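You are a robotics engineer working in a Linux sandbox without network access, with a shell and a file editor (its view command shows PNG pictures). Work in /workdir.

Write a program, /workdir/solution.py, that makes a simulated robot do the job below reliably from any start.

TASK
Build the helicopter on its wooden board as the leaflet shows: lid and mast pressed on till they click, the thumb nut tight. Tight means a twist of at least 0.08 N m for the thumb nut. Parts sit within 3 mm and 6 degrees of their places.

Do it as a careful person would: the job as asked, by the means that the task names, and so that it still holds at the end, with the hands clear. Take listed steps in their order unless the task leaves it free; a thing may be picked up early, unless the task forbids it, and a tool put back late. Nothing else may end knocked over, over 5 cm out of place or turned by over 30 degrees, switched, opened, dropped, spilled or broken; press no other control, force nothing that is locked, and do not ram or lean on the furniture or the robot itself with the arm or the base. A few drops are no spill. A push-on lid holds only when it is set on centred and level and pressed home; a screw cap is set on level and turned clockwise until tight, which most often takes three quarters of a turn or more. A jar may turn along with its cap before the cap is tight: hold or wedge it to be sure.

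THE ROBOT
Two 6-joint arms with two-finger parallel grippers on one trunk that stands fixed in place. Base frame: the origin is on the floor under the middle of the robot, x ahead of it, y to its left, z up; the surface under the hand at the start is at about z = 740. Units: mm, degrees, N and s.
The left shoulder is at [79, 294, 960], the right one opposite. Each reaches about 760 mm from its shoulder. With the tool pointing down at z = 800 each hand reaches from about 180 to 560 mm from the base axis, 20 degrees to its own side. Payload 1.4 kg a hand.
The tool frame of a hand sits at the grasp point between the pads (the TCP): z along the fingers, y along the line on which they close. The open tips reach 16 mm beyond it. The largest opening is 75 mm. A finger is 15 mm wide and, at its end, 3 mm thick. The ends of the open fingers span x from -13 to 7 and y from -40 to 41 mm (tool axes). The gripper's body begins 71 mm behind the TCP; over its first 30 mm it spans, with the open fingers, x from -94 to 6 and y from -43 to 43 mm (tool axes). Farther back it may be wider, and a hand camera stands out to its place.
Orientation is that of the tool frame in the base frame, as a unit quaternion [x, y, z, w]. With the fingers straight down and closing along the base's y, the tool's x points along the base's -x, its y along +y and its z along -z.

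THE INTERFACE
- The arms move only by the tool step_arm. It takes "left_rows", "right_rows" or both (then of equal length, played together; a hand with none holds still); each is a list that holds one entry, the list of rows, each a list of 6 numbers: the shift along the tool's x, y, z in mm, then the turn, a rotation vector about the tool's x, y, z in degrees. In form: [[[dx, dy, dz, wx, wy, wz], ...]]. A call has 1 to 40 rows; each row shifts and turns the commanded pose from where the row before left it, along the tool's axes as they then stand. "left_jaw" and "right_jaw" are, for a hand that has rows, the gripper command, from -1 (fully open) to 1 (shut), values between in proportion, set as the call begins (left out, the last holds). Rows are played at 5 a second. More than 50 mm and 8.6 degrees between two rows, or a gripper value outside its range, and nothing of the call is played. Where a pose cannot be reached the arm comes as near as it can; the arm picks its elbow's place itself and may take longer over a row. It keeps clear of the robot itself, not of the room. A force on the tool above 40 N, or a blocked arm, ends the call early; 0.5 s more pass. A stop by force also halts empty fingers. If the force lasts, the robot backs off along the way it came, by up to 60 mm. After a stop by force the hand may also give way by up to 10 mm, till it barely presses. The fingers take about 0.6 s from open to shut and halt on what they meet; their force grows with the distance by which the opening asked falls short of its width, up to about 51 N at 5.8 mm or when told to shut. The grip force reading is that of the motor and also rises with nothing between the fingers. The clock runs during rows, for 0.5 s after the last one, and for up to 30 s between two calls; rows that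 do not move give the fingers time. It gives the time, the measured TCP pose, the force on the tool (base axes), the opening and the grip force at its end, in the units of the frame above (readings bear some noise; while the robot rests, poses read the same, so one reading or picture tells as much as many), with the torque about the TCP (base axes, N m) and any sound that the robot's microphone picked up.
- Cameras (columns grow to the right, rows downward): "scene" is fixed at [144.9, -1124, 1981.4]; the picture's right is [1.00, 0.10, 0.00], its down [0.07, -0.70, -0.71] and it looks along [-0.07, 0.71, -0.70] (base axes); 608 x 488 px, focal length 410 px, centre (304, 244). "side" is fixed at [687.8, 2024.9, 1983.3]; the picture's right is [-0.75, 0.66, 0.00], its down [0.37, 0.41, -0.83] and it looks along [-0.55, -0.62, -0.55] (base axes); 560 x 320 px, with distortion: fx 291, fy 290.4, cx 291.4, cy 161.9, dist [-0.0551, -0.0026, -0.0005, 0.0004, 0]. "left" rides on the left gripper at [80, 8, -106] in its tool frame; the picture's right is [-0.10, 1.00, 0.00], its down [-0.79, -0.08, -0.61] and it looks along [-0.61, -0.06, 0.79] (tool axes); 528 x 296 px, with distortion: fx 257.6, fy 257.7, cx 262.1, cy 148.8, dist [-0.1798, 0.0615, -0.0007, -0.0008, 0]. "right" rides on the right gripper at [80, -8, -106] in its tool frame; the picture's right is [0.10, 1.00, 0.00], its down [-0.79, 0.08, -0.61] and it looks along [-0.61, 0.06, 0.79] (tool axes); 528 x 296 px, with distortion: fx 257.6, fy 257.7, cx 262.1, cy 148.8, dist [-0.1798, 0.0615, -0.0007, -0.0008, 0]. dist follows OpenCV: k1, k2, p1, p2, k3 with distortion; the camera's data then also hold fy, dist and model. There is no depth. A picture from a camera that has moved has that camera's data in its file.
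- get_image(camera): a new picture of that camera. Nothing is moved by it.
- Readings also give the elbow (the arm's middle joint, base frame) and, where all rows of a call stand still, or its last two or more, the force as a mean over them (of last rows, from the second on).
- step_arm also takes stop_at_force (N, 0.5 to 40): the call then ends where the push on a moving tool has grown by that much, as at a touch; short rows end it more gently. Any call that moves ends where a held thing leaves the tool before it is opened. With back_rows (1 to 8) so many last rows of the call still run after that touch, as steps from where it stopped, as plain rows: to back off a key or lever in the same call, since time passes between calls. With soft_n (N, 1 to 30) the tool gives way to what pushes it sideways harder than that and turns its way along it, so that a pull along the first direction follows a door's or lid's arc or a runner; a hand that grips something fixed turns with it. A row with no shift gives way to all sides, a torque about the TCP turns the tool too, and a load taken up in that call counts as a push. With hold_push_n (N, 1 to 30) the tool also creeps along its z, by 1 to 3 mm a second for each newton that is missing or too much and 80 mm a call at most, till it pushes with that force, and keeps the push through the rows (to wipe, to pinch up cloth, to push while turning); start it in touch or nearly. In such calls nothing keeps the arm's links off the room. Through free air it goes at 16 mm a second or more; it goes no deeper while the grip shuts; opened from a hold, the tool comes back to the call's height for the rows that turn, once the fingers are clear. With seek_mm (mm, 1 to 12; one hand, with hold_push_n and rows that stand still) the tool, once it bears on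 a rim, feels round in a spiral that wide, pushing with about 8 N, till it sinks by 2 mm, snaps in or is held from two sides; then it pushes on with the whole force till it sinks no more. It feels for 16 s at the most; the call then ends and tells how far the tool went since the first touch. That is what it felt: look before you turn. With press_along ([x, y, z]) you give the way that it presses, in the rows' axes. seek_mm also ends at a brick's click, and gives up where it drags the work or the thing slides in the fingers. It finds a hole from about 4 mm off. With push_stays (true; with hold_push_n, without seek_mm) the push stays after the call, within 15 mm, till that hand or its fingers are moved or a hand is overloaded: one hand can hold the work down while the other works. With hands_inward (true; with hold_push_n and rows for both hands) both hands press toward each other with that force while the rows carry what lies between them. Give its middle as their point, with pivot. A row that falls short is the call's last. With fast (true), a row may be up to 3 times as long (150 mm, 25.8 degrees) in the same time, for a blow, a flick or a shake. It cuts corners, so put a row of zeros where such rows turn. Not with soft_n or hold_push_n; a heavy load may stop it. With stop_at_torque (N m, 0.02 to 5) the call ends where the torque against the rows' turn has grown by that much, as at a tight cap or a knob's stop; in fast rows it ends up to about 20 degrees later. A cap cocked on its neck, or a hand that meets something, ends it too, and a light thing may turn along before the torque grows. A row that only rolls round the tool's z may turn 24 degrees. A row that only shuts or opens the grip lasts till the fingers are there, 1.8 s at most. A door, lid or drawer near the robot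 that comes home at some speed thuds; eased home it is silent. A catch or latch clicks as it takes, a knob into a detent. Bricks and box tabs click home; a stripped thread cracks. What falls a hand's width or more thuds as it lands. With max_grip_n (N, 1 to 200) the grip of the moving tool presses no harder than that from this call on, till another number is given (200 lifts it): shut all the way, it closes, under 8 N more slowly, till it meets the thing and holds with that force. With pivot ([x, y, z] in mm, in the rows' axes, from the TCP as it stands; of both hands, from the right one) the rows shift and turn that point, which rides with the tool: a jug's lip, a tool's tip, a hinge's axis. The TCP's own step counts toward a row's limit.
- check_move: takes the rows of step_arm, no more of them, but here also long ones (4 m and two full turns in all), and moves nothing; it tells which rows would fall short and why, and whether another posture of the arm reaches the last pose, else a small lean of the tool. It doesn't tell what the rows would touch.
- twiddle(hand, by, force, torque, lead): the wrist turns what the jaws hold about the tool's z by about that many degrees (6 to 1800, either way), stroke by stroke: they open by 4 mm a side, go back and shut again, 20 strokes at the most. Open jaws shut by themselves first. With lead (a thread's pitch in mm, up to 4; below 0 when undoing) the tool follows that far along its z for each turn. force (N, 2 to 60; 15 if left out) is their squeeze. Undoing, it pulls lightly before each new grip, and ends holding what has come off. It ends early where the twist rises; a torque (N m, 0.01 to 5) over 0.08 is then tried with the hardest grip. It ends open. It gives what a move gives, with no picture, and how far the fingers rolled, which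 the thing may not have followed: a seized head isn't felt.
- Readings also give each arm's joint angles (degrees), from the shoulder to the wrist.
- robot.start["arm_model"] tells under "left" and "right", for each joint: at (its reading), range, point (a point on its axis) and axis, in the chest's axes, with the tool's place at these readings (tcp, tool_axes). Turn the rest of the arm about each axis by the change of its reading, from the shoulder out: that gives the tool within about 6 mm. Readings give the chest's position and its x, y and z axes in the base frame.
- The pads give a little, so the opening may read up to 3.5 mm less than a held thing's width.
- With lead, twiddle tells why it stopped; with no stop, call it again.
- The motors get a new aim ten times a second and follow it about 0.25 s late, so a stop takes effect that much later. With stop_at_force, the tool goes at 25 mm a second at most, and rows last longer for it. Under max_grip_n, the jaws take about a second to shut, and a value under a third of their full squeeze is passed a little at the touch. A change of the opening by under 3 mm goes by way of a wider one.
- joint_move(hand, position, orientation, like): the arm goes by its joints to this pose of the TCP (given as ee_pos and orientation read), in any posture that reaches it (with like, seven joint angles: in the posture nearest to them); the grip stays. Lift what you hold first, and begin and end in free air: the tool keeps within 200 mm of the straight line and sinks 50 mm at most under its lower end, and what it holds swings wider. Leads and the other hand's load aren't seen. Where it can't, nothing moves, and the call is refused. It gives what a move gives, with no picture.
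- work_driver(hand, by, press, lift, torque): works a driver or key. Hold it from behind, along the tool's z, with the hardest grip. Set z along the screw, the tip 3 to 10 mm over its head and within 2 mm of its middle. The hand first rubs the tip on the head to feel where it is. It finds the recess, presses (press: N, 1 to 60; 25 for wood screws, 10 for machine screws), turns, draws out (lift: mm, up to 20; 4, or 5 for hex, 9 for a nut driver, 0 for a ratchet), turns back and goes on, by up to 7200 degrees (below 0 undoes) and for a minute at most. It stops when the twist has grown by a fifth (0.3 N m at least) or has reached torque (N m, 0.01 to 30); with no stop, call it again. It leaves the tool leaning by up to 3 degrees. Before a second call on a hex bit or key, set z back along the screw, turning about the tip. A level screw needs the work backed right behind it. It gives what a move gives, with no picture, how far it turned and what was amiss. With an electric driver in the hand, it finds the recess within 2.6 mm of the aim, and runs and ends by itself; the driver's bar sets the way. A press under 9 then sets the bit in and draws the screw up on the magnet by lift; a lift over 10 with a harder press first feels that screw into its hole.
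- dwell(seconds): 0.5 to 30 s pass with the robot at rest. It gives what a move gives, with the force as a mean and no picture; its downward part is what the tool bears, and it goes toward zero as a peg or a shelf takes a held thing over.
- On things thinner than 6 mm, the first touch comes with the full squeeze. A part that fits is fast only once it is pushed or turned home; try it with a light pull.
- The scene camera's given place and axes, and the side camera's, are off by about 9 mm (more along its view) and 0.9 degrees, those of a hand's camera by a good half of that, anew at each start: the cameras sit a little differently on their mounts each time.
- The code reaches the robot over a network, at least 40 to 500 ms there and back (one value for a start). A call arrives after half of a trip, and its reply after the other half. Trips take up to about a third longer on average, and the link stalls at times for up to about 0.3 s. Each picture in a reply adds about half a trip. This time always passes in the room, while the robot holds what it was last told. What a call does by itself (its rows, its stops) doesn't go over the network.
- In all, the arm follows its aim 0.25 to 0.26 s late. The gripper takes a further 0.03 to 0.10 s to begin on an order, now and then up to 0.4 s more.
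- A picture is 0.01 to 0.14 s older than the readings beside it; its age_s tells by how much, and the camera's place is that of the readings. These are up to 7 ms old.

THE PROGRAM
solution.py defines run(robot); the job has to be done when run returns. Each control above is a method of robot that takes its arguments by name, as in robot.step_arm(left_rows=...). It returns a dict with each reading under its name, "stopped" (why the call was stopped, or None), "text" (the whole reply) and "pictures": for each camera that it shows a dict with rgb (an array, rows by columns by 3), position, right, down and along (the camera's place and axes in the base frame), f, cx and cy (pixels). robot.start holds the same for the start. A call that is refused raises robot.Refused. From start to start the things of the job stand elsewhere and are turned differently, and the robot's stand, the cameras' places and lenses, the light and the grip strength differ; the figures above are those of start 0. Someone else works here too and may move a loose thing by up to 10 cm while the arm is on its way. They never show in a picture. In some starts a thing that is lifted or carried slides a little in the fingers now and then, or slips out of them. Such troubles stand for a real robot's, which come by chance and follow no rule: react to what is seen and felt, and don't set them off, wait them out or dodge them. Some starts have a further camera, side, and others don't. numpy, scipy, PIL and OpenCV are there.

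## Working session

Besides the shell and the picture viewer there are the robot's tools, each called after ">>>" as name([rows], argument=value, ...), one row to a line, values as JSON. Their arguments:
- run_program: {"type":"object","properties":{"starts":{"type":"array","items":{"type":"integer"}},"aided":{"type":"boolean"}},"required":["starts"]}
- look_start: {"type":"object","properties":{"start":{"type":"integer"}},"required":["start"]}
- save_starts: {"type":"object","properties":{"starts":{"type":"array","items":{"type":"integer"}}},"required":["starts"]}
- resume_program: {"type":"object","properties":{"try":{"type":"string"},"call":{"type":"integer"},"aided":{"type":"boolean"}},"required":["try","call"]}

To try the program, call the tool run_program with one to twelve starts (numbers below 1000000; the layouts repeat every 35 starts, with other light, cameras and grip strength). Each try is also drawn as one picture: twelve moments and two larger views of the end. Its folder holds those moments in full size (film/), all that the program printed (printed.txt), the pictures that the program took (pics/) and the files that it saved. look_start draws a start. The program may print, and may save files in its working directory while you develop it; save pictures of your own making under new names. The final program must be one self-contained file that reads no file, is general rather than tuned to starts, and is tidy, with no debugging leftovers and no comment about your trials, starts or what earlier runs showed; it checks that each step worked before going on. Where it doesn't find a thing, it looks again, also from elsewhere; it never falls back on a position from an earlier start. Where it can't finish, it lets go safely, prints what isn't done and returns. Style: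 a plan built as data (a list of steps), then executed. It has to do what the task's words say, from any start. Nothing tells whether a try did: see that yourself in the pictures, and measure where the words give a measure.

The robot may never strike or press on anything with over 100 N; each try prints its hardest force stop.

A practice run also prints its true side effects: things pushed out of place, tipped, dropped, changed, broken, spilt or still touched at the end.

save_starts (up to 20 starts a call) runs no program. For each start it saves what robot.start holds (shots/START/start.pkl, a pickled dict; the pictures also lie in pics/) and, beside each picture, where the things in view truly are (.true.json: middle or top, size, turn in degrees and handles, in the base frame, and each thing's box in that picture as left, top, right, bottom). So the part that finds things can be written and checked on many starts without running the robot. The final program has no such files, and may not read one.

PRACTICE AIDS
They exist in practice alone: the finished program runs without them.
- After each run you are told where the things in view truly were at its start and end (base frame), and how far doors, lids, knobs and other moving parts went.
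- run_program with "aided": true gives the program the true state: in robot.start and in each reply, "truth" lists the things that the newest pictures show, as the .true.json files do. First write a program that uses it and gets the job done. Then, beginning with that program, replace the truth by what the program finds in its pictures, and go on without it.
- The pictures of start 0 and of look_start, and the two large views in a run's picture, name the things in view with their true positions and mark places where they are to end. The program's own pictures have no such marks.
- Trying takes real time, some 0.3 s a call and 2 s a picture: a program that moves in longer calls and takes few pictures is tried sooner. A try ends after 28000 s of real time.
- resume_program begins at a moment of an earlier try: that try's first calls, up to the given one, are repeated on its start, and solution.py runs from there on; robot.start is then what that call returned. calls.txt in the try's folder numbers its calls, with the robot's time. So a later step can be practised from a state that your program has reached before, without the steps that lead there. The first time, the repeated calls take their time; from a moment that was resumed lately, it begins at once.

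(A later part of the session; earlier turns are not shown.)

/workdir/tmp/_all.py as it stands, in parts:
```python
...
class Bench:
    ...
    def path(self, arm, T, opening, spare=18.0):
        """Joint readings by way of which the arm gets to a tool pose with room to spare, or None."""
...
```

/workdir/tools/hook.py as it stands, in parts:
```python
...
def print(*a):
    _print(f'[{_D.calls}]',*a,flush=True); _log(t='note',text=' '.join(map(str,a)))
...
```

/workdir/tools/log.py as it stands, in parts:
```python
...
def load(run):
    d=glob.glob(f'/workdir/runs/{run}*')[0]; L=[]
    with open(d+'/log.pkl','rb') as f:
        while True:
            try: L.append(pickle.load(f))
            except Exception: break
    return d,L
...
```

```bash
cd /workdir; cat src/j_find.py src/k_skills.py src/l_main.py; cat tools/hook.py tools/log.py tools/build.py tools/dev.py
```

```text
# ---------------------------------------------------------------- finding things

# Where a left tool stands to look over its half of the table: x, y, z, heading, and lean away from the shoulder.
OUTLOOKS = [(340, 130, 960, -25, 0), (430, 80, 940, -25, 12), (215, 130, 935, -60, -10), (440, 300, 960, 0, 8),
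            (225, 300, 940, 0, -16), (370, 470, 955, 15, 3), (190, 460, 940, 55, -12)]


def outlook(arm, x, y, z, heading, lean):
    return pose((x, y * arm.outward, z), turn((0, 0, heading * arm.outward)) @ turn((0, -lean, 0)) @ DOWN)


def survey(bench):
    for arm in bench.arms:
        bench.park(arm)
        arm.picture()
        bench.learn_mount(arm)
    for arm in bench.arms:
        for number, place in enumerate(OUTLOOKS):
            bench.travel(arm, outlook(arm, *place), WIDEST if number < 2 else 0)
            arm.picture()
            if number < 2:
                bench.learn_mount(arm)
            discover(bench, arm)
            bench.study(arm)
        bench.park(arm)
    bench.note_spread()


# ---------------------------------------------------------------- handling parts


def check_grip(arm):
    """Makes sure that the jaws still hold their load."""
    if not -4.5 < arm.opening - arm.width < 2.5:
        thing, arm.load = arm.load, None
        thing.ride(thing.room)
        thing.known = False
        raise Trouble(f"the {thing.name} is not in the jaws, which stand at {arm.opening:.1f} mm")


def look_at_load(bench, arm, *watchers):
    """Finds how the load sits in the jaws; it may have slid."""
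    thing = arm.load
    check_grip(arm)
    pad = inv(thing.local) @ pose(PAD)
    thing.loosen((0.3, 0.05, 0.3, 0.2, 0.5, 0.2), pad)
    found = [bench.look(eye, thing)[0] for eye in (arm, *watchers)]
    if False in found:
        thing.loosen((3, 0.2, 3, 2, 8, 2), pad)
        found = [bench.fit(eye, thing) for eye in (arm, *watchers)]
    return True in found


def take(bench, hold, thing):
    """Takes a thing from where it rests, or from the other hand."""
    arm, giver, planned = hold.arm, bench.holding(thing), thing.T
    bench.travel(arm, backed(thing.T @ hold.grasp, APPROACH), hold.width + PICK_SLACK)
    for distance in (18, 6):
        if giver:
            look_at_load(bench, giver)
        found, = bench.look(arm, thing)
        if found is False or norm(thing.T[:3, 3] - planned[:3, 3]) > 25:
            arm.glide(backed(arm.tool.T, 30 * (distance < 18)))
            thing.known = giver is not None
            raise Trouble(f"the {thing.name} is not where it was")
        arm.glide(backed(thing.T @ hold.grasp, distance))
    arm.settle(thing.T @ hold.grasp)
    arm.jaws(0)
    if not -4.5 < arm.opening - hold.width < 2.5:
        width = arm.opening
        arm.jaws(hold.width + PICK_SLACK)
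        arm.glide(backed(arm.tool.T, APPROACH))
        thing.known = giver is not None
        raise Trouble(f"the jaws missed the {thing.name} and stood at {width:.1f} mm")
    pad = hold.grasp @ pose(PAD)
    thing.ride(arm.tool)
    thing.loosen((0.7, 1.5, 0.7, 1.5, 1.5, 1.5), pad)
    thing.pin(arm.tool, inv(hold.grasp), (3, 0.25, 3, 1, 4, 1), pad)
    arm.load, arm.width = thing, hold.width
    if giver:
        let_go(giver, PICK_SLACK)
    else:
        arm.glide(raised(arm.tool.T, thing.lift), 5)
    look_at_load(bench, arm)


def let_go(arm, slack):
    """Opens the jaws and draws them back."""
    thing, arm.load = arm.load, None
    if thing.parent is arm.tool:
        thing.ride(thing.room)
    arm.jaws(arm.width + slack)
    arm.glide(backed(arm.tool.T, APPROACH), 6)


def set_down(bench, arm, T):
    """Stands the load on the table."""
    thing = arm.load
    bench.travel(arm, raised(T, 25) @ inv(thing.local))
    look_at_load(bench, arm)
    arm.glide(raised(T, 6) @ inv(thing.local))
    arm.glide(raised(T, -1.5) @ inv(thing.local), 3, learn=0)
    x, y, _ = thing.T[:3, 3]
    yaw = yaw_of(thing.T)
    let_go(arm, PICK_SLACK)
    thing.lies_at(flat(x, y, TABLE, yaw), 2.5, 4)
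    bench.look(arm, thing)


class Fitting:
    """The putting of an arm's load into its place."""

    def __init__(self, bench, hold, step, base):
        self.bench, self.arm, self.thing, self.drop = bench, hold.arm, hold.arm.load, hold.drop
        self.step, self.base = step, base
        self.watchers, self.aside = [], np.zeros(3)
        self.thing.rename(flat(0, 0, 0, -hold.spin))

    def tool_at(self, height):
        return shifted(self.base.T @ self.step.at, self.aside + height * self.base.T[:3, 2]) @ inv(self.thing.local)

    def miss(self):
        """How far the part is from its place: shift and turn in the place's axes, taken at its socket."""
        socket = pose(self.thing.kind.socket * UP)
        miss = gap(shifted(self.base.T @ self.step.at, self.aside) @ socket, self.thing.T @ socket)
        return miss * np.r_[np.ones(5), self.thing.kind.period > 0]

    def go(self, height, stride=3.0, **options):
        self.arm.glide(self.tool_at(height), stride, **options)

    def look(self):
        look_at_load(self.bench, self.arm, *self.watchers)

    def approach(self):
        """Brings the part over its place, and the other hand's camera to the side of it."""
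        bench, arm, depth = self.bench, self.arm, self.step.depth
        bench.travel(arm, self.tool_at(depth + HOVER))
        self.look()
        watcher, joint = bench.other(arm), apply(self.base.T @ self.step.at, (0, 0, depth + self.thing.kind.socket))
        sweep = [body for T in (self.tool_at(depth), self.tool_at(self.drop), backed(self.tool_at(self.drop), APPROACH))
                 for body in gripper(T, WIDEST) + arm.links(arm.tool.readings_for(T))]
        if not watcher.load and bench.watch(watcher, joint, [self.base, self.thing], joint - arm.camera.T[:3, 3], sweep):
            self.watchers = [watcher]
            bench.look(watcher, self.base, self.thing)

    def align(self):
        """Centres the part just above its first touch. The last steps all lead down, which keeps the joints' play on one side."""
        depth = self.step.depth
        for above in (13, 8, 4.5):
            self.go(depth + above, 4)
            if above < 10:
                self.look()
        for tolerance in (0.7, 0.8, 1.0, 1.2, 1.5):
            self.go(depth + 2)
            if norm(self.miss()[:2]) < tolerance:
                break
            self.go(depth + 9, 8, learn=0)
            self.go(depth + 5, learn=0.3)

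    def lower(self, end):
        """Lowers the part in short steps, to the end height or until it is held up. Tells the height it got to."""
        height = self.step.depth + 2
        while height > end:
            stride = 3 if height > self.step.depth - 7 else 10
            heights = np.linspace(height, max(end, height - stride), 2 if stride == 3 else 4)[1:]
            self.arm.play([self.arm.tool.readings_for(self.tool_at(h)) for h in heights], learn=0)
            height = heights[-1]
            if self.miss()[2] - height > 3.5:
                break
        return self.miss()[2]

    def bear_down(self, force):
        arm = self.arm
        seat = arm.tool.readings_for(self.tool_at(max(self.miss()[2] - 1, 0)))
        arm.play([seat + arm.bearing(apply(arm.tool.T, PAD), -force * UP)], learn=0)

    def press(self, force):
        """Pushes the part straight down, the harder bit by bit, until it clicks."""
        for push in np.arange(4, force + 1, 4.0):
            if "click" not in self.arm.heard:
                self.bear_down(push)
        self.bear_down(0)
        self.arm.tool.read(self.arm.q, 2.0)
        return "click" in self.arm.heard

    def enter(self):
        """Gets the part into its guide and down to where it is let go. Where it is held up, it is tried a little aside."""
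        self.arm.heard = ""
        for aside in ((0, 0), (0, 0), (1.5, 0), (-1.5, 0), (0, 1.5), (0, -1.5)):
            self.aside = np.r_[aside, 0.0]
            self.align()
            height = self.lower(self.drop - 2 * (self.drop == 0))
            if height < max(self.drop + 2, min(self.step.depth - 3.5, 8)):
                self.aside = np.zeros(3)
                return
            print(f"The {self.thing.name} was held up {height:.1f} mm above its place.")
            self.go(self.step.depth + 17, 5)
            self.arm.tool.read(self.arm.q, 2.0)
        self.go(self.step.depth + HOVER)
        raise Trouble(f"the {self.thing.name} does not go in")

    def confirm(self):
        """Looks whether the part, let go, sits in its place."""
        bench, thing, step = self.bench, self.thing, self.step
        thing.put(self.base, step.at, (0.7, 0.7, 3 + self.drop / 2, 1.5, 1.5, 3 if thing.kind.period else 0))
        found = [bench.look(eye, thing)[0] for eye in (self.arm, *self.watchers)]
        miss = self.miss()
        if True not in found or norm(miss[:3]) > 2.6 or norm(miss[3:5]) > 4:
            raise Trouble(f"the {thing.name} does not sit in its place")
        thing.pin(self.base, step.at, (0.6, 0.6, 0.4, 0.5, 0.5, 10))
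        thing.built = True

    def run(self):
        self.approach()
        self.enter()
        if self.step.finish == "click" and not self.press(32):
            print(f"The {self.thing.name} has not clicked.")
        let_go(self.arm, RELEASE_SLACK)
        self.confirm()


def build(bench, step):
    """Makes one move toward a step's end: takes the part, passes it on, or fits it. Tells whether the step is done."""
    base = next(t for t in bench.things if t.name == step.base)
    goal = base.T @ step.at
    spare = [t for t in bench.things if t.name == step.part and not t.built]
    thing = min(spare, key=lambda t: (not bench.holding(t), not t.known, norm(t.T[:3, 3] - goal[:3, 3])))
    if not thing.known:
        find_again(bench, thing)
    hold, place = next_move(bench, thing, step, goal)
    if hold.arm.load is not thing:
        take(bench, hold, thing)
    elif place is None:
        Fitting(bench, hold, step, base).run()
    if place is not None:
        thing.relays += 1
        if thing.kind.stands:
            set_down(bench, hold.arm, place)
        else:
            bench.travel(hold.arm, place @ inv(thing.local))
    return thing.built


# ---------------------------------------------------------------- the plan

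# A part goes to the pose `at` in the frame of its base. It first touches `depth` mm above that, and may slide the last `drop` mm.
Step = collections.namedtuple("Step", "part base at depth drop finish", defaults=(0, None))

PLAN = [
    Step("fuselage", "board", flat(0, 0, CRADLE_FLOOR, 90), 6),
    Step("cell", "fuselage", flat(11.8, 0, 3), 41, 20),
    Step("cell", "fuselage", flat(-11.8, 0, 3), 41, 20),
    Step("lid", "fuselage", flat(0, 0, 38), 15, 0, "click"),
    *(Step("leg", "lid", flat(0, 0, 0, yaw) @ flat(PEG_RADIUS, 0, -60), 13, 6) for yaw in (-45, -135, 45, 135)),
    Step("mast", "lid", flat(0, 0, 22, -90), 16, 0, "click"),
    Step("red rotor", "mast", flat(0, 0, 30, -75), 94, 30),
    Step("spacer", "mast", flat(0, 0, 46), 78, 30),
    Step("blue rotor", "mast", flat(0, 0, 62, 35), 62, 30),
    Step("spacer", "mast", flat(0, 0, 78), 46, 25),
    Step("panel", "mast", flat(0, 0, 94), 30, 12),
    Step("nut", "mast", flat(0, 0, 110), 14, 0, "screw"),
]


def carry_out(bench, step):
    troubles = 0
    for _ in range(16):
        try:
            if build(bench, step):
                return True
        except Trouble as trouble:
            print(f"Trouble: {trouble}.")
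            troubles += 1
            if troubles > 4:
                break
    return False


def run(robot):
    bench = Bench(robot)
    survey(bench)
    for number, step in enumerate(PLAN):
        if not carry_out(bench, step):
            print("Not done:", ", ".join(left.part for left in PLAN[number:]))
            break
    else:
        print("The helicopter is built.")
    for arm in bench.arms:
        bench.park(arm)
# ================= development hook =================
import pickle, os, time
_NAMES={'fuselage':'fuselage','flight cell':'cell','landing leg':'leg','red rotor':'red rotor','blue rotor':'blue rotor','mast spacer':'spacer','solar panel':'panel','fuselage lid':'lid','rotor mast':'mast','thumb nut':'nut','leg holder':'holder','build board':'board'}
class _D: calls=0; pics=0; truth=[]; f=None; bench=None; clock=0; start=None
def _log(**k):
    pickle.dump(dict(k,call=_D.calls,clock=_D.clock),_D.f); _D.f.flush()
class _Robot:
    def __init__(s,r,start): s.r=r; s.start=start; s.Refused=r.Refused
    def __getattr__(s,n):
        def call(**k):
            if _D.calls-_D.calls0>CAP: raise SystemExit('cap')
            out=getattr(s.r,n)(**k); _D.calls+=1
            if 'truth' in out: _D.truth=out['truth']
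            _D.clock=out.get('clock',_D.clock)
            if n=='get_image': _D.pics+=1; _log(t='image',n=_D.pics,hand=k['camera'],truth=out.get('truth'),p={a:b for a,b in out['pictures'][k['camera']].items() if a!='rgb'})
            else: _log(t='call',name=n,k=k,r={a:b for a,b in out.items() if a not in('pictures','truth')},aims={a.hand:a.command for a in _D.bench.arms} if _D.bench else None)
            return out
        return call
def _snap(b): return dict(things=[(t.name,t.T,t.known,t.built) for t in b.things],arms=[(a.tool.T,a.camera.T,a.opening,a.q,a.tool.errors.copy()) for a in b.arms])
_Fit=Fit
class Fit(_Fit):
    def __init__(s,view,shape,expected,doubt,*a,**k):
        _Fit.__init__(s,view,shape,expected,doubt,*a,**k); s.expected=expected; s.sigma=np.sqrt(np.abs(np.diag(doubt))); _D.fit=s
_fit=Bench.fit
def _fit2(b,arm,thing,*a,**k):
    out=_fit(b,arm,thing,*a,**k); f=_D.fit
    if f.seen: _log(t='fit',hand=arm.hand,i=b.things.index(thing),name=thing.name,ok=out,match=f.match,seen=f.seen,surprise=getattr(f,'surprise',0),step=gap(f.expected,f.T),sigma=f.sigma,rel=inv(arm.view.T)@f.T,n=arm.shot)
    return out
Bench.fit=_fit2
_picture=Arm.picture
def _picture2(a):
    v=_picture(a); a.shot=_D.pics; return v
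Arm.picture=_picture2
_study=Bench.study
def _study2(b,arm,*w):
    out=_study(b,arm,*w); _log(t='look',hand=arm.hand,n=arm.shot,wanted=[b.things.index(t) for t in w],out=out,**_snap(b)); return out
Bench.study=_study2
def _true(t):
    n=_NAMES.get(t['name']); T=flat(*t['centre'][:2],TABLE,t['yaw'])
    return n,T@{'leg':flat(-43.5,0,0),'board':flat(0,0,0,90),'holder':flat(0,-3.7,0,90)}.get(n,np.eye(4))
def _discover(b,arm):
    for t in _D.truth:
        n,T=_true(t)
        if n and not any(x.name==n and x.known and norm(x.T[:3,3]-T[:3,3])<19 for x in b.things):
            x=next((x for x in b.things if x.name==n and not x.known),None)
            if x: x.lies_at(T,*((.3,.3) if n=='board' else (2,2)))
def _find_again(b,thing):
    _discover(b,None)
    if not thing.known: raise Trouble('lost '+thing.name)
if 'discover' not in globals() or TRUTH: discover=_discover; find_again=_find_again
def _save(b,k):
    fr=b.room.frames
    pickle.dump(dict(P=b.room.P,frames=[(fr.index(f.parent) if f.parent is not b.room else -1,f.local,{n:getattr(f,n) for n in('errors','q','known','built') if hasattr(f,n)}) for f in fr],
        arms=[((a.command,a.lead),a.opening,b.things.index(a.load) if a.load else None,a.width) for a in b.arms],foot=b.spread,calls=_D.calls,step=k,clock=_D.clock,
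        start={n:v for n,v in _D.start.items() if n!='truth'},extra={n:v for n,v in vars(b).items() if n.startswith('memo')}),open(f'state{k}.pkl','wb'))
def _restore(b,s):
    fr=b.room.frames; b.room.P=s['P']; b.spread=s['foot']; vars(b).update(s['extra'])
    for f,(p,local,d) in zip(fr,s['frames']): f.parent=fr[p] if p>=0 else b.room; f.local=local; vars(f).update(d)
    for a,(aim,o,l,w) in zip(b.arms,s['arms']): (a.command,a.lead),a.opening,a.load,a.width=aim,o,None if l is None else b.things[l],w
_next_move=next_move
def next_move(b,thing,step,goal):
    t=time.process_time(); hold,place=_next_move(b,thing,step,goal)
    _log(t='note',text=f"plan {thing.name} {hold.arm.hand} cost {hold.cost:.1f} drop {hold.drop} tilt {180-tilt_of(thing.T@hold.grasp):.0f} pad {apply(hold.grasp,PAD).round()} relay {None if place is None else place[:3,3].round()} cpu {time.process_time()-t:.0f}")
    return hold,place
_print=print
def print(*a):
    _print(f'[{_D.calls}]',*a,flush=True); _log(t='note',text=' '.join(map(str,a)))
_miss=Fitting.miss
def _miss2(s):
    m=_miss(s)
    if getattr(s,'_last',None)!=(_D.calls): _log(t='miss',m=m); s._last=_D.calls
    return m
Fitting.miss=_miss2
_carry_out=carry_out; _survey=survey; _run=run
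def carry_out(b,step):
    k=[i for i,x in enumerate(PLAN) if x is step][0]
    if k<_D.first: return True
    _save(b,k)
    if k>=LAST: return False
    ok=_carry_out(b,step); print(k,step.part,'ok' if ok else 'FAILED',f't={_D.clock:.0f} pics={_D.pics} cpu={time.process_time():.0f}')
    return ok
def survey(b):
    _D.bench=b
    if _D.state: _restore(b,_D.state)
    else: _survey(b)
def run(robot):
    _D.f=open('log.pkl','wb'); _D.state=pickle.load(open(RESUME,'rb')) if RESUME else None
    _D.first=_D.state['step'] if RESUME else 0; _D.calls0=_D.calls=_D.state['calls'] if RESUME else 0
    _D.start=_D.state['start'] if RESUME else robot.start; _D.truth=robot.start.get('truth',[])
    try: _run(_Robot(robot,_D.start))
    except SystemExit: print('CAP reached')
import sys; sys.path.insert(0,'/workdir/tools')
from dev import *
def load(run):
    d=glob.glob(f'/workdir/runs/{run}*')[0]; L=[]
    with open(d+'/log.pkl','rb') as f:
        while True:
            try: L.append(pickle.load(f))
            except Exception: break
    return d,L
def fm(v,p=1): return ' '.join(f'{x:.{p}f}' for x in v)
def view_of(d,L,look):
    im=[e for e in L if e['t']=='image' and e['n']==look['n']][0]
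    fs=sorted(f for f in glob.glob(d+'/pics/*_left.png')+glob.glob(d+'/pics/*_right.png') if not os.path.basename(f).startswith('000'))
    fs.sort(key=lambda f:int(os.path.basename(f).split('_')[0]))
    f=fs[look['n']-1-sum(e['t']=='image' for e in L)+len(fs)]
    return View(dict(im['p'],rgb=cv2.imread(f)[:,:,::-1]),look['arms'][look['hand']=='right'][1])
def draw(d,L,look,crop=None,size=(528,296),only=None,gam=0.7,dot=10):
    v=view_of(d,L,look); k=int(look['hand']=='right'); a=look['arms']
    order=look['wanted'][::-1]+[i for i in range(len(look['things'])) if i not in look['wanted']]
    if only: order=only
    B=[(KINDS[look['things'][i][0]].shape,look['things'][i][1]) for i in order if look['things'][i][2]]
    scr=[(*g,1.5) for g in gripper(a[k][0],a[k][2])[:1]+gripper(a[1-k][0],a[1-k][2])]
    return overlay(v,B,scr,crop=crop,size=size,gam=gam,dot=dot,pad=25)
def show(run,calls,crop=None,cols=3,size=(528,296),out='/workdir/tmp/m.png',**k):
    d,L=load(run); looks=[e for e in L if e['t']=='look' and e['call'] in calls]
    montage([draw(d,L,e,crop,size,**k) for e in looks],out,cols,1,[f"{e['call']} {e['hand']}" for e in looks])
if __name__=='__main__':
    d,L=load(sys.argv[1]); a,b=int(sys.argv[2]),int(sys.argv[3]); what=sys.argv[4] if len(sys.argv)>4 else 'cfmn'
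    ch={h:Chain(pickle.load(open(glob.glob(d+'/state*.pkl')[0],'rb'))['start'],h) for h in('left','right')}
    wanted={(e['n'],i) for e in L if e['t']=='look' for i in e['wanted']}
    for e in L:
        if not a<=e['call']<=b: continue
        if e['t']=='call' and 'c' in what and e['name']=='step_arm':
            h='left' if 'left_rows' in e['k'] else 'right'; r=e['r']; T=reading(r,h)
            print(e['call'],h[0],len(e['k'][h+'_rows'][0]),'p',fm(T[:3,3]),'lag',fm(T[:3,3]-e['aims'][h][:3,3]),f"{norm(gap(T,e['aims'][h])[3:]):.1f}d",'F',fm(r[h+'_ft_force'],0),'w',r[h+'_gripper_width'],r['stopped'] or '',*[l[:120] for l in r['text'].splitlines() if 'sound' in l or 'reach' in l or 'click' in l])
        if e['t']=='fit' and ('F' in what or 'f' in what and ((e['n'],e['i']) in wanted or e['ok'] is False)):
            print(f"{e['call']}   {e['hand'][0]} {e['name']}{e['i']} {e['ok']} m{e['match']:.2f} n{e['seen']} s{e['surprise']:.0f} step",fm(e['step']),'sig',fm(e['sigma']))
        if e['t']=='miss' and 'm' in what: print('      miss',fm(e['m']))
        if e['t']=='note' and 'n' in what: print(e['call'],'##',e['text'])
"""build.py            -> clean solution.py
   build.py dev [LAST=n] [RESUME=path] [TRUTH=1] [extra.py]"""
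import sys,glob
src=''.join(open(f).read() for f in sorted(glob.glob('/workdir/src/*.py'))).rstrip()+'\n'
if sys.argv[1:]:
    o=dict(LAST='99',RESUME='',TRUTH='0',CAP='900'); o.update(a.split('=') for a in sys.argv[2:] if '=' in a)
    src+=f"\n\nLAST={o['LAST']}; RESUME={o['RESUME']!r}; TRUTH={o['TRUTH']}; CAP={o['CAP']}\n"+open('/workdir/tools/hook.py').read()
    for f in sys.argv[2:]:
        if f.endswith('.py'): src+='\n\n'+open(f).read()
open('/workdir/solution.py','w').write(src)
compile(src,'solution.py','exec'); print(len(src.splitlines()),'lines')
import sys,glob,pickle,json,os,time
sys.path.insert(0,'/workdir/tools')
_src=''.join(open(f).read() for f in sorted(glob.glob('/workdir/src/*.py')))
_f=f'/workdir/tmp/_all.py'
open(_f,'w').write(_src)
exec(compile(_src,_f,'exec'))
from mont import montage
from lay import things
np.set_printoptions(precision=2,suppress=True,linewidth=200)
def camT(p): return pose(p['position'],Rotation.from_matrix(np.c_[p['right'],p['down'],p['along']]).as_matrix())
def rd(r,h): return pose(r[h+'_ee_pos'],Rotation.from_quat(r[h+'_orientation']).as_matrix())
def start(s): return pickle.load(open(f'/workdir/shots/{s}/start.pkl','rb'))
def overlay(view,bodies,screens=(),scale=3,crop=None,gam=0.7,pad=15,size=None,dot=12):
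    E=[Edges(view,s,T,[(a,b,-.15) for a,b in bodies if b is not T]+list(screens),most=700) for s,T in bodies]
    im=(255*(view.rgb[:,:,::-1]/255)**gam).astype(np.uint8)
    x0=y0=0
    if crop is True:
        uv=np.vstack([e.uv for e in E[:1]])
        if len(uv)==0: uv=np.array([[0,0],[500,290]])
        lo=np.maximum(uv.min(0)-pad,0).astype(int); hi=np.minimum(uv.max(0)+pad,view.size).astype(int); crop=(*lo,*hi)
    if crop: x0,y0,x1,y1=crop; im=im[y0:y1,x0:x1]
    if size: scale=min(size[0]/im.shape[1],size[1]/im.shape[0])
    im=cv2.resize(im,None,fx=scale,fy=scale,interpolation=cv2.INTER_CUBIC)
    cols=[(0,0,255),(0,255,0),(255,0,255),(255,255,0),(0,255,255),(255,0,0)]
    for k,e in enumerate(E):
        for u,v in (e.uv-(x0,y0)+0.5)*scale-0.5: cv2.circle(im,(int(u*16),int(v*16)),dot,cols[k%6],-1,cv2.LINE_AA,4)
    return im
```

```bash
cd /workdir; ls runs/012_start29 runs/012_start29/film; ls shots | head -80
```

```text
runs/012_start29:
calls.txt
film
film.png
log.pkl
pics
printed.txt
solution.py
state0.pkl
state1.pkl
state2.pkl
state3.pkl
state4.pkl

runs/012_start29/film:
00_0s.png
01_24s.png
02_47s.png
03_73s.png
04_98s.png
05_132s.png
06_155s.png
07_197s.png
08_245s.png
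09_308s.png
10_380s.png
11_447s.png
0
1
10
11
12
13
14
15
16
17
18
19
2
20
21
22
23
24
25
26
27
28
29
3
30
31
32
33
34
4
5
6
7
8
9
```

```bash
cd /workdir; export OMP_NUM_THREADS=1 OPENBLAS_NUM_THREADS=1; python tools/log.py 012_start29 176 212 cmn; python - <<'E'
import sys; sys.path.insert(0,'tools')
from log import *
d,L=load('012_start29')
for e in L:
    if e['t']=='call' and e['call']==200: print(e['r']['text']); print(list(e['r']))
import re
for run in ('012_start29','012_start3'):
  d,L=load(run)
  keys=collections.Counter(k for e in L if e['t']=='call' for k in e['r'])
  print({k:v for k,v in keys.items() if v<100})
E
```

```text
177 r 10 p 378.9 55.7 898.0 lag -1.3 0.0 -1.5 0.4d F -0 1 -1 w 75.0 
179 l 5 p 516.7 25.7 868.1 lag 0.5 0.1 0.9 0.1d F 0 1 0 w 45.2 
180 l 3 p 514.4 25.3 861.2 lag -1.6 -0.5 -1.2 0.3d F 7 -4 -0 w 45.2 
183 l 2 p 516.2 24.7 862.4 lag -0.8 -1.0 1.0 0.3d F -3 2 0 w 45.2 
186 l 3 p 514.4 26.1 854.4 lag -2.7 -0.9 -2.7 0.4d F 6 -3 -1 w 45.2 
      miss 0.0 1.9 13.8 0.2 0.0 -0.1
187 l 3 p 518.3 25.0 867.0 lag -0.1 -2.2 1.0 0.4d F -5 2 -1 w 45.2 
188 l 4 p 517.4 26.4 861.9 lag -1.2 -0.9 -0.2 0.3d F 2 -2 1 w 45.2 
189 l 3 p 517.4 26.5 859.3 lag -1.1 -0.9 0.5 0.3d F 2 -1 1 w 45.2 
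      miss 0.2 -0.7 18.6 -0.0 0.1 0.2
190 l 2 p 515.5 27.0 853.2 lag -2.7 -0.5 -1.6 0.4d F 2 -0 -1 w 45.2 
      miss 0.7 1.3 12.5 0.2 -0.1 0.0
191 l 2 p 515.6 26.7 850.1 lag -2.7 -0.8 -1.7 0.4d F 3 -2 -0 w 45.2 
      miss 0.4 1.2 9.4 0.1 -0.2 -0.1
192 l 2 p 515.9 26.4 848.8 lag -2.5 -1.2 -0.1 0.3d F 3 -2 -0 w 45.2 
      miss 0.1 0.9 8.1 0.0 -0.1 -0.0
193 l 4 p 517.6 27.1 841.9 lag -0.8 -0.5 3.0 0.3d F 5 -2 7 w 45.2 
      miss 0.7 -0.8 1.1 -0.4 0.0 0.1
194 l 2 p 517.6 27.5 841.8 lag 1.5 -2.6 4.8 1.1d F -4 2 4 w 45.2 
      miss 1.1 -0.7 1.0 -0.3 0.0 0.0
195 l 2 p 517.3 27.6 840.6 lag 3.6 -4.9 7.6 1.9d F -5 2 7 w 45.2 
      miss 1.2 -0.4 -0.2 -0.1 -0.1 0.0
196 l 2 p 517.1 28.6 839.3 lag 5.7 -6.3 10.2 2.6d F -4 2 10 w 45.2 
      miss 2.3 -0.1 -1.5 0.1 -0.3 0.1
197 l 2 p 516.8 28.4 838.3 lag 7.6 -8.8 12.9 3.3d F -3 1 13 w 45.2 
      miss 2.1 0.3 -2.5 0.2 -0.5 0.0
198 l 2 p 516.6 28.8 837.7 lag 9.5 -10.7 16.0 4.2d F -1 0 17 w 45.2 
      miss 2.5 0.5 -3.1 0.2 -0.5 0.0
199 l 2 p 516.0 29.4 836.7 lag 11.3 -12.6 18.6 4.7d F -2 -0 19 w 45.2 
      miss 3.2 1.2 -4.1 0.6 -0.7 0.0
200 l 2 p 515.5 29.9 835.5 lag 12.4 -14.1 20.9 5.3d F -1 -0 22 w 45.2 
      miss 3.7 1.8 -5.3 0.8 -0.7 0.0
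201 l 2 p 514.5 30.6 833.7 lag 13.3 -15.7 22.6 5.9d F -2 -0 24 w 45.2 
      miss 4.4 2.9 -7.1 1.1 -0.8 0.2
202 l 2 p 517.1 26.2 841.8 lag -1.5 -1.5 0.9 0.3d F 5 -2 2 w 45.2 
202 ## The lid has not clicked.
203 l 4 p 518.1 26.7 841.6 lag -0.5 -1.0 0.7 0.2d F -3 2 0 w 53.4 
204 l 9 p 518.0 46.7 879.5 lag -1.4 -0.9 -2.5 0.4d F -0 0 -2 w 53.4 
      miss 0.5 0.2 0.8 0.3 -0.1 -0.2
206 ## 3 lid ok t=276 pics=68 cpu=26
206 ## plan leg left cost 3.5 drop 0 tilt 45 pad [32.  0. 82.] relay None cpu 0
207 l 24 p 525.9 264.8 859.1 lag -1.1 -0.6 -1.2 0.8d F 1 -0 -2 w 19.4 
209 l 5 p 545.1 274.4 842.1 lag -0.9 0.1 -0.2 0.3d F -3 -0 1 w 19.4 
211 l 3 p 552.3 277.8 833.6 lag -1.2 -0.8 0.5 0.3d F 0 -1 0 w 19.4 
212 l 2 p 556.3 280.6 827.8 lag -1.2 -0.1 -0.5 0.5d F -4 1 1 w 19.4 
clock: 270.3
left_ee_pos: [515.5, 29.9, 835.5]
left_orientation: [0.703, 0.677, -0.152, 0.159]
left_ft_force: [-0.9, -0.2, 22.3]
left_moment: [0.28, 0.06, 0.04]
left_gripper_width: 45.2
left_grasp_force: 53.5
left_joint angles: [27.7, 58.4, 0.0, 50.3, 58.6, 67.7, -61.9]
left_elbow: [276.9, 186.0, 1099.0]
right_ee_pos: [378.8, 55.8, 898.6]
right_orientation: [0.342, 0.794, 0.22, 0.452]
right_ft_force: [0.6, 0.7, -0.4]
right_moment: [-0.02, 0.03, 0.02]
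right_gripper_width: 75.0
right_grasp_force: 0.1
right_joint angles: [59.0, 20.8, 0.0, 118.8, -3.7, 136.4, 86.0]
right_elbow: [117.9, -203.0, 1207.0]
left joints allow a turn about the tool's z of: [50.0, -180.0]
chest position: [-0.2, 0.0, 959.8]
chest axes: [[1.0, 0.0, 0.0004], [0.0, 1.0, 0.0], [-0.0004, 0.0, 1.0]]
['stopped', 'text', 'clock', 'left_ee_pos', 'left_orientation', 'left_ft_force', 'left_moment', 'left_gripper_width', 'left_grasp_force', 'left_joint angles', 'left_elbow', 'right_ee_pos', 'right_orientation', 'right_ft_force', 'right_moment', 'right_gripper_width', 'right_grasp_force', 'right_joint angles', 'right_elbow', "left joints allow a turn about the tool's z of", 'chest position', 'chest axes']
{'left_mean force': 48, 'right_mean force': 48, "right joints allow a turn about the tool's z of": 22, 'heard': 3, 'stops so far': 85, 'stopped in row 5 (left hand)': 1, 'left hand out of reach, approached as far as the arm can': 1}
{'left_mean force': 64, 'right_mean force': 64, "right joints allow a turn about the tool's z of": 16, 'heard': 1}
```

```bash
cd /workdir; export OMP_NUM_THREADS=1 OPENBLAS_NUM_THREADS=1; python tools/log.py 012_start3 200 500 n; cat runs/012_start3/printed.txt | tail -20
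```

```text
214 ## The lid has not clicked.
218 ## 3 lid ok t=281 pics=76 cpu=27
218 ## plan leg left cost 2.7 drop 0 tilt 25 pad [32.  0. 82.] relay None cpu 0
229 ## plan leg left cost -3.6 drop 0 tilt 25 pad [33. -0. 80.] relay None cpu 0
249 ## 4 leg ok t=324 pics=87 cpu=31
249 ## plan leg left cost 8.6 drop 0 tilt 72 pad [32.  0. 82.] relay [325. -13. 881.] cpu 4
261 ## plan leg left cost 6.3 drop 0 tilt 71 pad [33.  0. 82.] relay [325. -13. 881.] cpu 3
262 ## plan leg left cost 6.3 drop 0 tilt 71 pad [33.  0. 82.] relay [325. -13. 881.] cpu 2
263 ## plan leg left cost 6.3 drop 0 tilt 71 pad [33.  0. 82.] relay [325. -13. 881.] cpu 2
264 ## plan leg left cost 6.3 drop 0 tilt 71 pad [33.  0. 82.] relay [325. -13. 881.] cpu 2
265 ## plan leg left cost 6.3 drop 0 tilt 71 pad [33.  0. 82.] relay [325. -13. 881.] cpu 2
266 ## plan leg left cost 6.3 drop 0 tilt 71 pad [33.  0. 82.] relay [325. -13. 881.] cpu 2
267 ## plan leg left cost 6.3 drop 0 tilt 71 pad [33.  0. 82.] relay [325. -13. 881.] cpu 2
268 ## plan leg left cost 6.3 drop 0 tilt 71 pad [33.  0. 82.] relay [325. -13. 881.] cpu 2
269 ## plan leg left cost 6.3 drop 0 tilt 71 pad [33.  0. 82.] relay [325. -13. 881.] cpu 2
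270 ## plan leg left cost 6.3 drop 0 tilt 71 pad [33.  0. 82.] relay [325. -13. 881.] cpu 2
271 ## plan leg left cost 6.3 drop 0 tilt 71 pad [33.  0. 82.] relay [325. -13. 881.] cpu 2
272 ## plan leg left cost 6.3 drop 0 tilt 71 pad [33.  0. 82.] relay [325. -13. 881.] cpu 2
273 ## plan leg left cost 6.3 drop 0 tilt 71 pad [33.  0. 82.] relay [325. -13. 881.] cpu 2
274 ## plan leg left cost 6.3 drop 0 tilt 71 pad [33.  0. 82.] relay [325. -13. 881.] cpu 2
275 ## plan leg left cost 6.3 drop 0 tilt 71 pad [33.  0. 82.] relay [325. -13. 881.] cpu 2
276 ## 5 leg FAILED t=400 pics=90 cpu=64
276 ## Not done: leg, leg, leg, mast, red rotor, spacer, blue rotor, spacer, panel, nut
[63] 0 fuselage ok t=92 pics=27 cpu=10
[90] The cell was held up 20.3 mm above its place.
[111] 1 cell ok t=154 pics=42 cpu=15
[137] The cell was held up 18.2 mm above its place.
[148] The cell was held up 41.1 mm above its place.
[162] The cell was held up 19.3 mm above its place.
[180] 2 cell ok t=234 pics=65 cpu=22
[214] The lid has not clicked.
[218] 3 lid ok t=281 pics=76 cpu=27
[249] 4 leg ok t=324 pics=87 cpu=31
[276] 5 leg FAILED t=400 pics=90 cpu=64
[276] Not done: leg, leg, leg, mast, red rotor, spacer, blue rotor, spacer, panel, nut
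```

View /workdir/runs/012_start3/film.png

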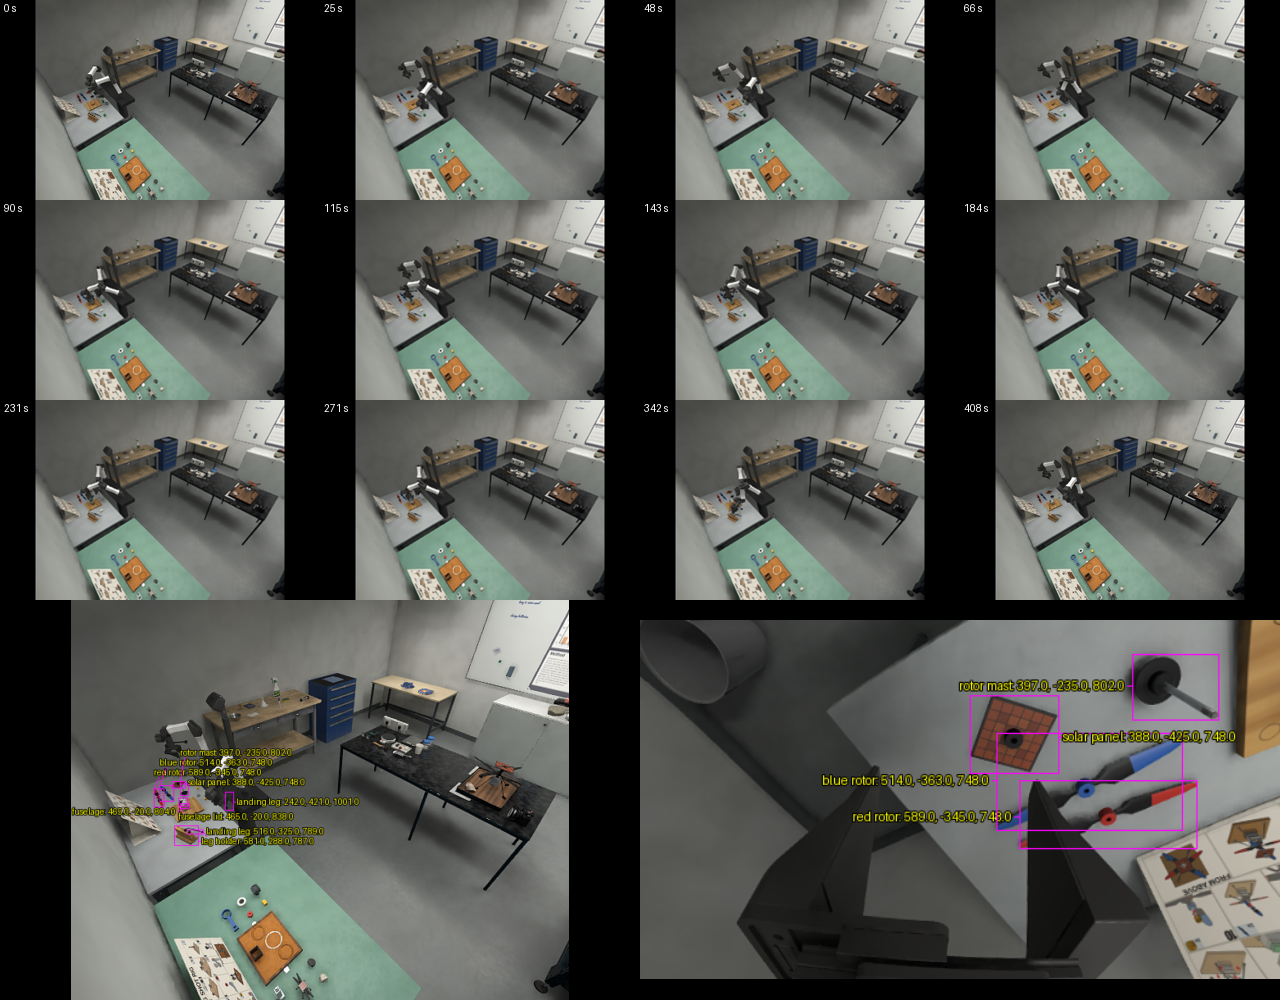

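```bash
cd /workdir; export OMP_NUM_THREADS=1 OPENBLAS_NUM_THREADS=1; python - <<'E'
import sys; sys.path.insert(0,'tools')
from log import *
for run in ('012_start29','012_start3'):
  d,L=load(run)
  for e in L:
    if e['t']=='call' and 'heard' in e['r']: print(run,e['call'],e['r']['heard'])
E
python tools/log.py 012_start3 196 218 cm;  python tools/log.py 012_start3 218 261 cmn
```

```text
012_start29 196 snap
012_start29 218 pop
012_start29 222 snap
012_start3 208 snap
198 l 2 p 457.2 -27.8 867.3 lag 1.1 1.3 2.5 0.5d F 0 1 -0 w 45.2 
201 l 3 p 456.1 -28.3 860.1 lag 0.6 1.1 -1.1 0.4d F 6 -4 -0 w 45.2 
      miss -0.3 0.5 13.9 0.3 0.1 -0.2
202 l 2 p 455.9 -27.3 859.1 lag 0.1 1.9 -1.0 0.6d F -0 0 -1 w 45.2 
      miss 0.7 0.8 12.9 0.4 0.0 -0.0
203 l 2 p 456.5 -27.4 857.2 lag 0.6 1.8 0.1 0.5d F 2 -2 0 w 45.2 
      miss 0.6 0.2 11.0 0.3 0.0 -0.0
204 l 2 p 456.6 -27.1 853.4 lag 0.7 2.1 -0.8 0.5d F 4 -2 1 w 45.2 
      miss 0.7 0.2 7.1 0.3 0.2 -0.0
205 l 4 p 457.3 -28.3 847.8 lag 1.3 0.9 3.6 0.2d F 4 -2 5 w 45.2 
      miss -0.6 -0.5 1.4 -0.1 0.4 -0.1
206 l 2 p 457.0 -28.2 847.7 lag 3.5 -1.4 4.7 1.1d F 4 -2 5 w 45.2 
      miss -0.5 -0.2 1.3 -0.2 0.4 -0.1
207 l 2 p 456.3 -28.5 846.5 lag 5.4 -4.0 7.3 1.8d F -4 3 6 w 45.2 
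      miss -0.7 0.5 0.1 -0.1 0.2 -0.2
208 l 2 p 456.7 -27.0 845.1 lag 8.2 -4.7 9.6 2.6d F -3 3 8 w 45.2 
      miss 0.8 0.2 -1.3 -0.1 -0.0 -0.0
209 l 2 p 456.2 -27.0 844.4 lag 10.3 -6.8 12.4 3.2d F -3 3 11 w 45.2 
      miss 0.9 0.8 -2.0 0.1 -0.3 -0.1
210 l 2 p 456.4 -26.3 843.9 lag 12.7 -8.1 15.2 4.0d F 2 -2 16 w 45.2 
      miss 1.5 0.6 -2.4 0.2 -0.3 -0.0
211 l 2 p 455.5 -26.6 842.5 lag 14.4 -10.6 17.1 4.9d F 2 -1 20 w 45.2 
      miss 1.2 1.6 -3.9 0.2 -0.3 -0.0
212 l 2 p 454.4 -25.4 840.9 lag 15.8 -11.7 18.8 5.4d F 1 -1 21 w 45.2 
      miss 2.5 2.8 -5.4 0.5 -0.6 0.1
213 l 2 p 453.9 -25.2 839.7 lag 17.1 -13.1 20.6 5.8d F 2 -1 23 w 45.2 
      miss 2.8 3.3 -6.6 0.7 -0.8 -0.0
214 l 2 p 458.2 -27.5 847.4 lag 1.8 1.3 1.1 0.3d F 4 -3 1 w 45.2 
215 l 4 p 457.0 -27.2 846.9 lag 0.6 1.6 0.6 0.3d F 4 -3 0 w 53.2 
216 l 9 p 457.8 -11.8 887.2 lag 1.0 0.5 -1.6 0.5d F -0 0 -2 w 53.2 
      miss -0.2 0.2 0.7 -0.2 0.1 -0.3
      miss -0.2 0.2 0.7 -0.2 0.1 -0.3
218 ## 3 lid ok t=281 pics=76 cpu=27
218 ## plan leg left cost 2.7 drop 0 tilt 25 pad [32.  0. 82.] relay None cpu 0
219 l 23 p 554.3 201.5 873.1 lag -1.0 0.3 -0.9 0.6d F -1 0 -1 w 19.4 
221 l 5 p 564.7 209.1 851.2 lag 0.5 -0.3 1.0 0.3d F -4 -0 0 w 19.4 
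223 l 3 p 566.3 213.8 839.5 lag 0.0 -0.1 1.8 0.3d F 0 -0 1 w 19.4 
224 l 2 p 568.3 215.2 833.9 lag 0.5 -0.0 2.4 0.6d F -0 -1 2 w 19.4 
225 l 2 p 568.9 215.2 832.1 lag 1.4 0.1 1.3 0.5d F -5 1 -0 w 19.4 
226 l 2 p 568.8 214.9 832.3 lag 2.0 -0.1 1.2 0.5d F -2 1 0 w 19.4 
227 l 4 p 567.3 215.1 830.8 lag 0.5 0.1 -0.3 0.3d F -0 0 0 w 4.9 
228 l 8 p 567.1 216.7 862.0 lag 1.4 1.1 -2.5 0.3d F 0 -0 -2 w 4.9 
229 ## plan leg left cost -3.6 drop 0 tilt 25 pad [33. -0. 80.] relay None cpu 0
230 l 39 p 503.7 18.7 891.1 lag 2.9 0.8 1.9 0.7d F -4 3 -1 w 4.9 
232 r 6 p 360.9 5.4 894.4 lag -0.1 -0.1 -0.0 0.3d F -1 0 2 w 74.5 
234 l 5 p 497.3 18.6 875.7 lag 0.4 2.4 -1.5 0.8d F -3 1 -2 w 4.9 
235 l 2 p 498.4 17.7 872.7 lag 0.5 2.5 -1.2 0.6d F 6 -3 1 w 4.9 
238 l 2 p 498.3 16.3 871.2 lag 0.4 1.8 -0.1 0.4d F 4 -1 -0 w 4.9 
241 l 3 p 498.3 16.9 867.6 lag 0.3 2.1 -0.6 0.3d F 5 -2 1 w 4.9 
      miss -0.1 0.4 14.8 -0.1 -0.0 -0.1
242 l 2 p 497.6 16.7 864.9 lag -0.7 2.0 -0.4 0.2d F 4 -3 0 w 4.9 
      miss -0.8 0.8 12.1 -0.1 -0.0 -0.1
243 l 2 p 498.8 16.1 864.1 lag 0.5 1.4 1.8 0.1d F -2 1 0 w 4.9 
      miss -0.3 -0.4 11.2 -0.3 -0.1 -0.2
244 l 2 p 497.7 16.6 861.2 lag -0.7 1.9 1.9 0.2d F -0 1 1 w 4.9 
      miss -0.8 0.8 8.3 -0.1 -0.1 -0.2
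245 l 4 p 498.4 17.1 854.1 lag 0.0 2.6 2.8 0.1d F -1 1 3 w 4.9 
      miss 0.1 0.6 1.2 -0.2 -0.1 -0.0
246 l 4 p 498.8 16.4 852.3 lag 0.4 1.9 1.0 0.3d F -5 1 0 w 12.9 
247 l 9 p 505.1 37.1 890.5 lag 1.7 2.6 -2.3 0.4d F -1 -0 -1 w 12.9 
      miss -0.6 -0.2 -0.6 0.1 -0.3 1.1
249 ## 4 leg ok t=324 pics=87 cpu=31
249 ## plan leg left cost 8.6 drop 0 tilt 72 pad [32.  0. 82.] relay [325. -13. 881.] cpu 4
250 l 33 p 502.4 239.5 850.3 lag 0.2 0.9 -0.2 0.8d F 1 1 2 w 19.8 
252 l 5 p 526.9 245.1 841.8 lag 0.4 0.9 0.3 0.3d F -1 0 -0 w 19.8 
254 l 3 p 538.0 251.4 838.9 lag 0.4 1.3 0.8 0.5d F -2 0 1 w 19.8 
255 l 2 p 542.9 251.1 837.5 lag 0.1 0.8 1.7 0.8d F -2 -0 2 w 19.8 
256 l 2 p 542.9 251.0 836.1 lag -0.0 0.6 1.0 0.5d F -1 0 -1 w 19.8 
257 l 4 p 543.3 250.5 836.3 lag 0.4 0.1 1.2 0.5d F -2 0 1 w 4.6 
258 l 8 p 543.5 249.5 868.6 lag 0.3 -0.7 -1.6 0.5d F 0 1 -3 w 4.6 
260 r 18 p 272.2 -431.2 1009.7 lag -0.4 -1.4 0.4 0.4d F -2 1 -2 w 74.5 
261 l 21 p 247.5 -19.5 963.4 lag 1.7 0.8 1.3 0.5d F 1 -2 -2 w 4.6 
261 ## plan leg left cost 6.3 drop 0 tilt 71 pad [33.  0. 82.] relay [325. -13. 881.] cpu 3
```

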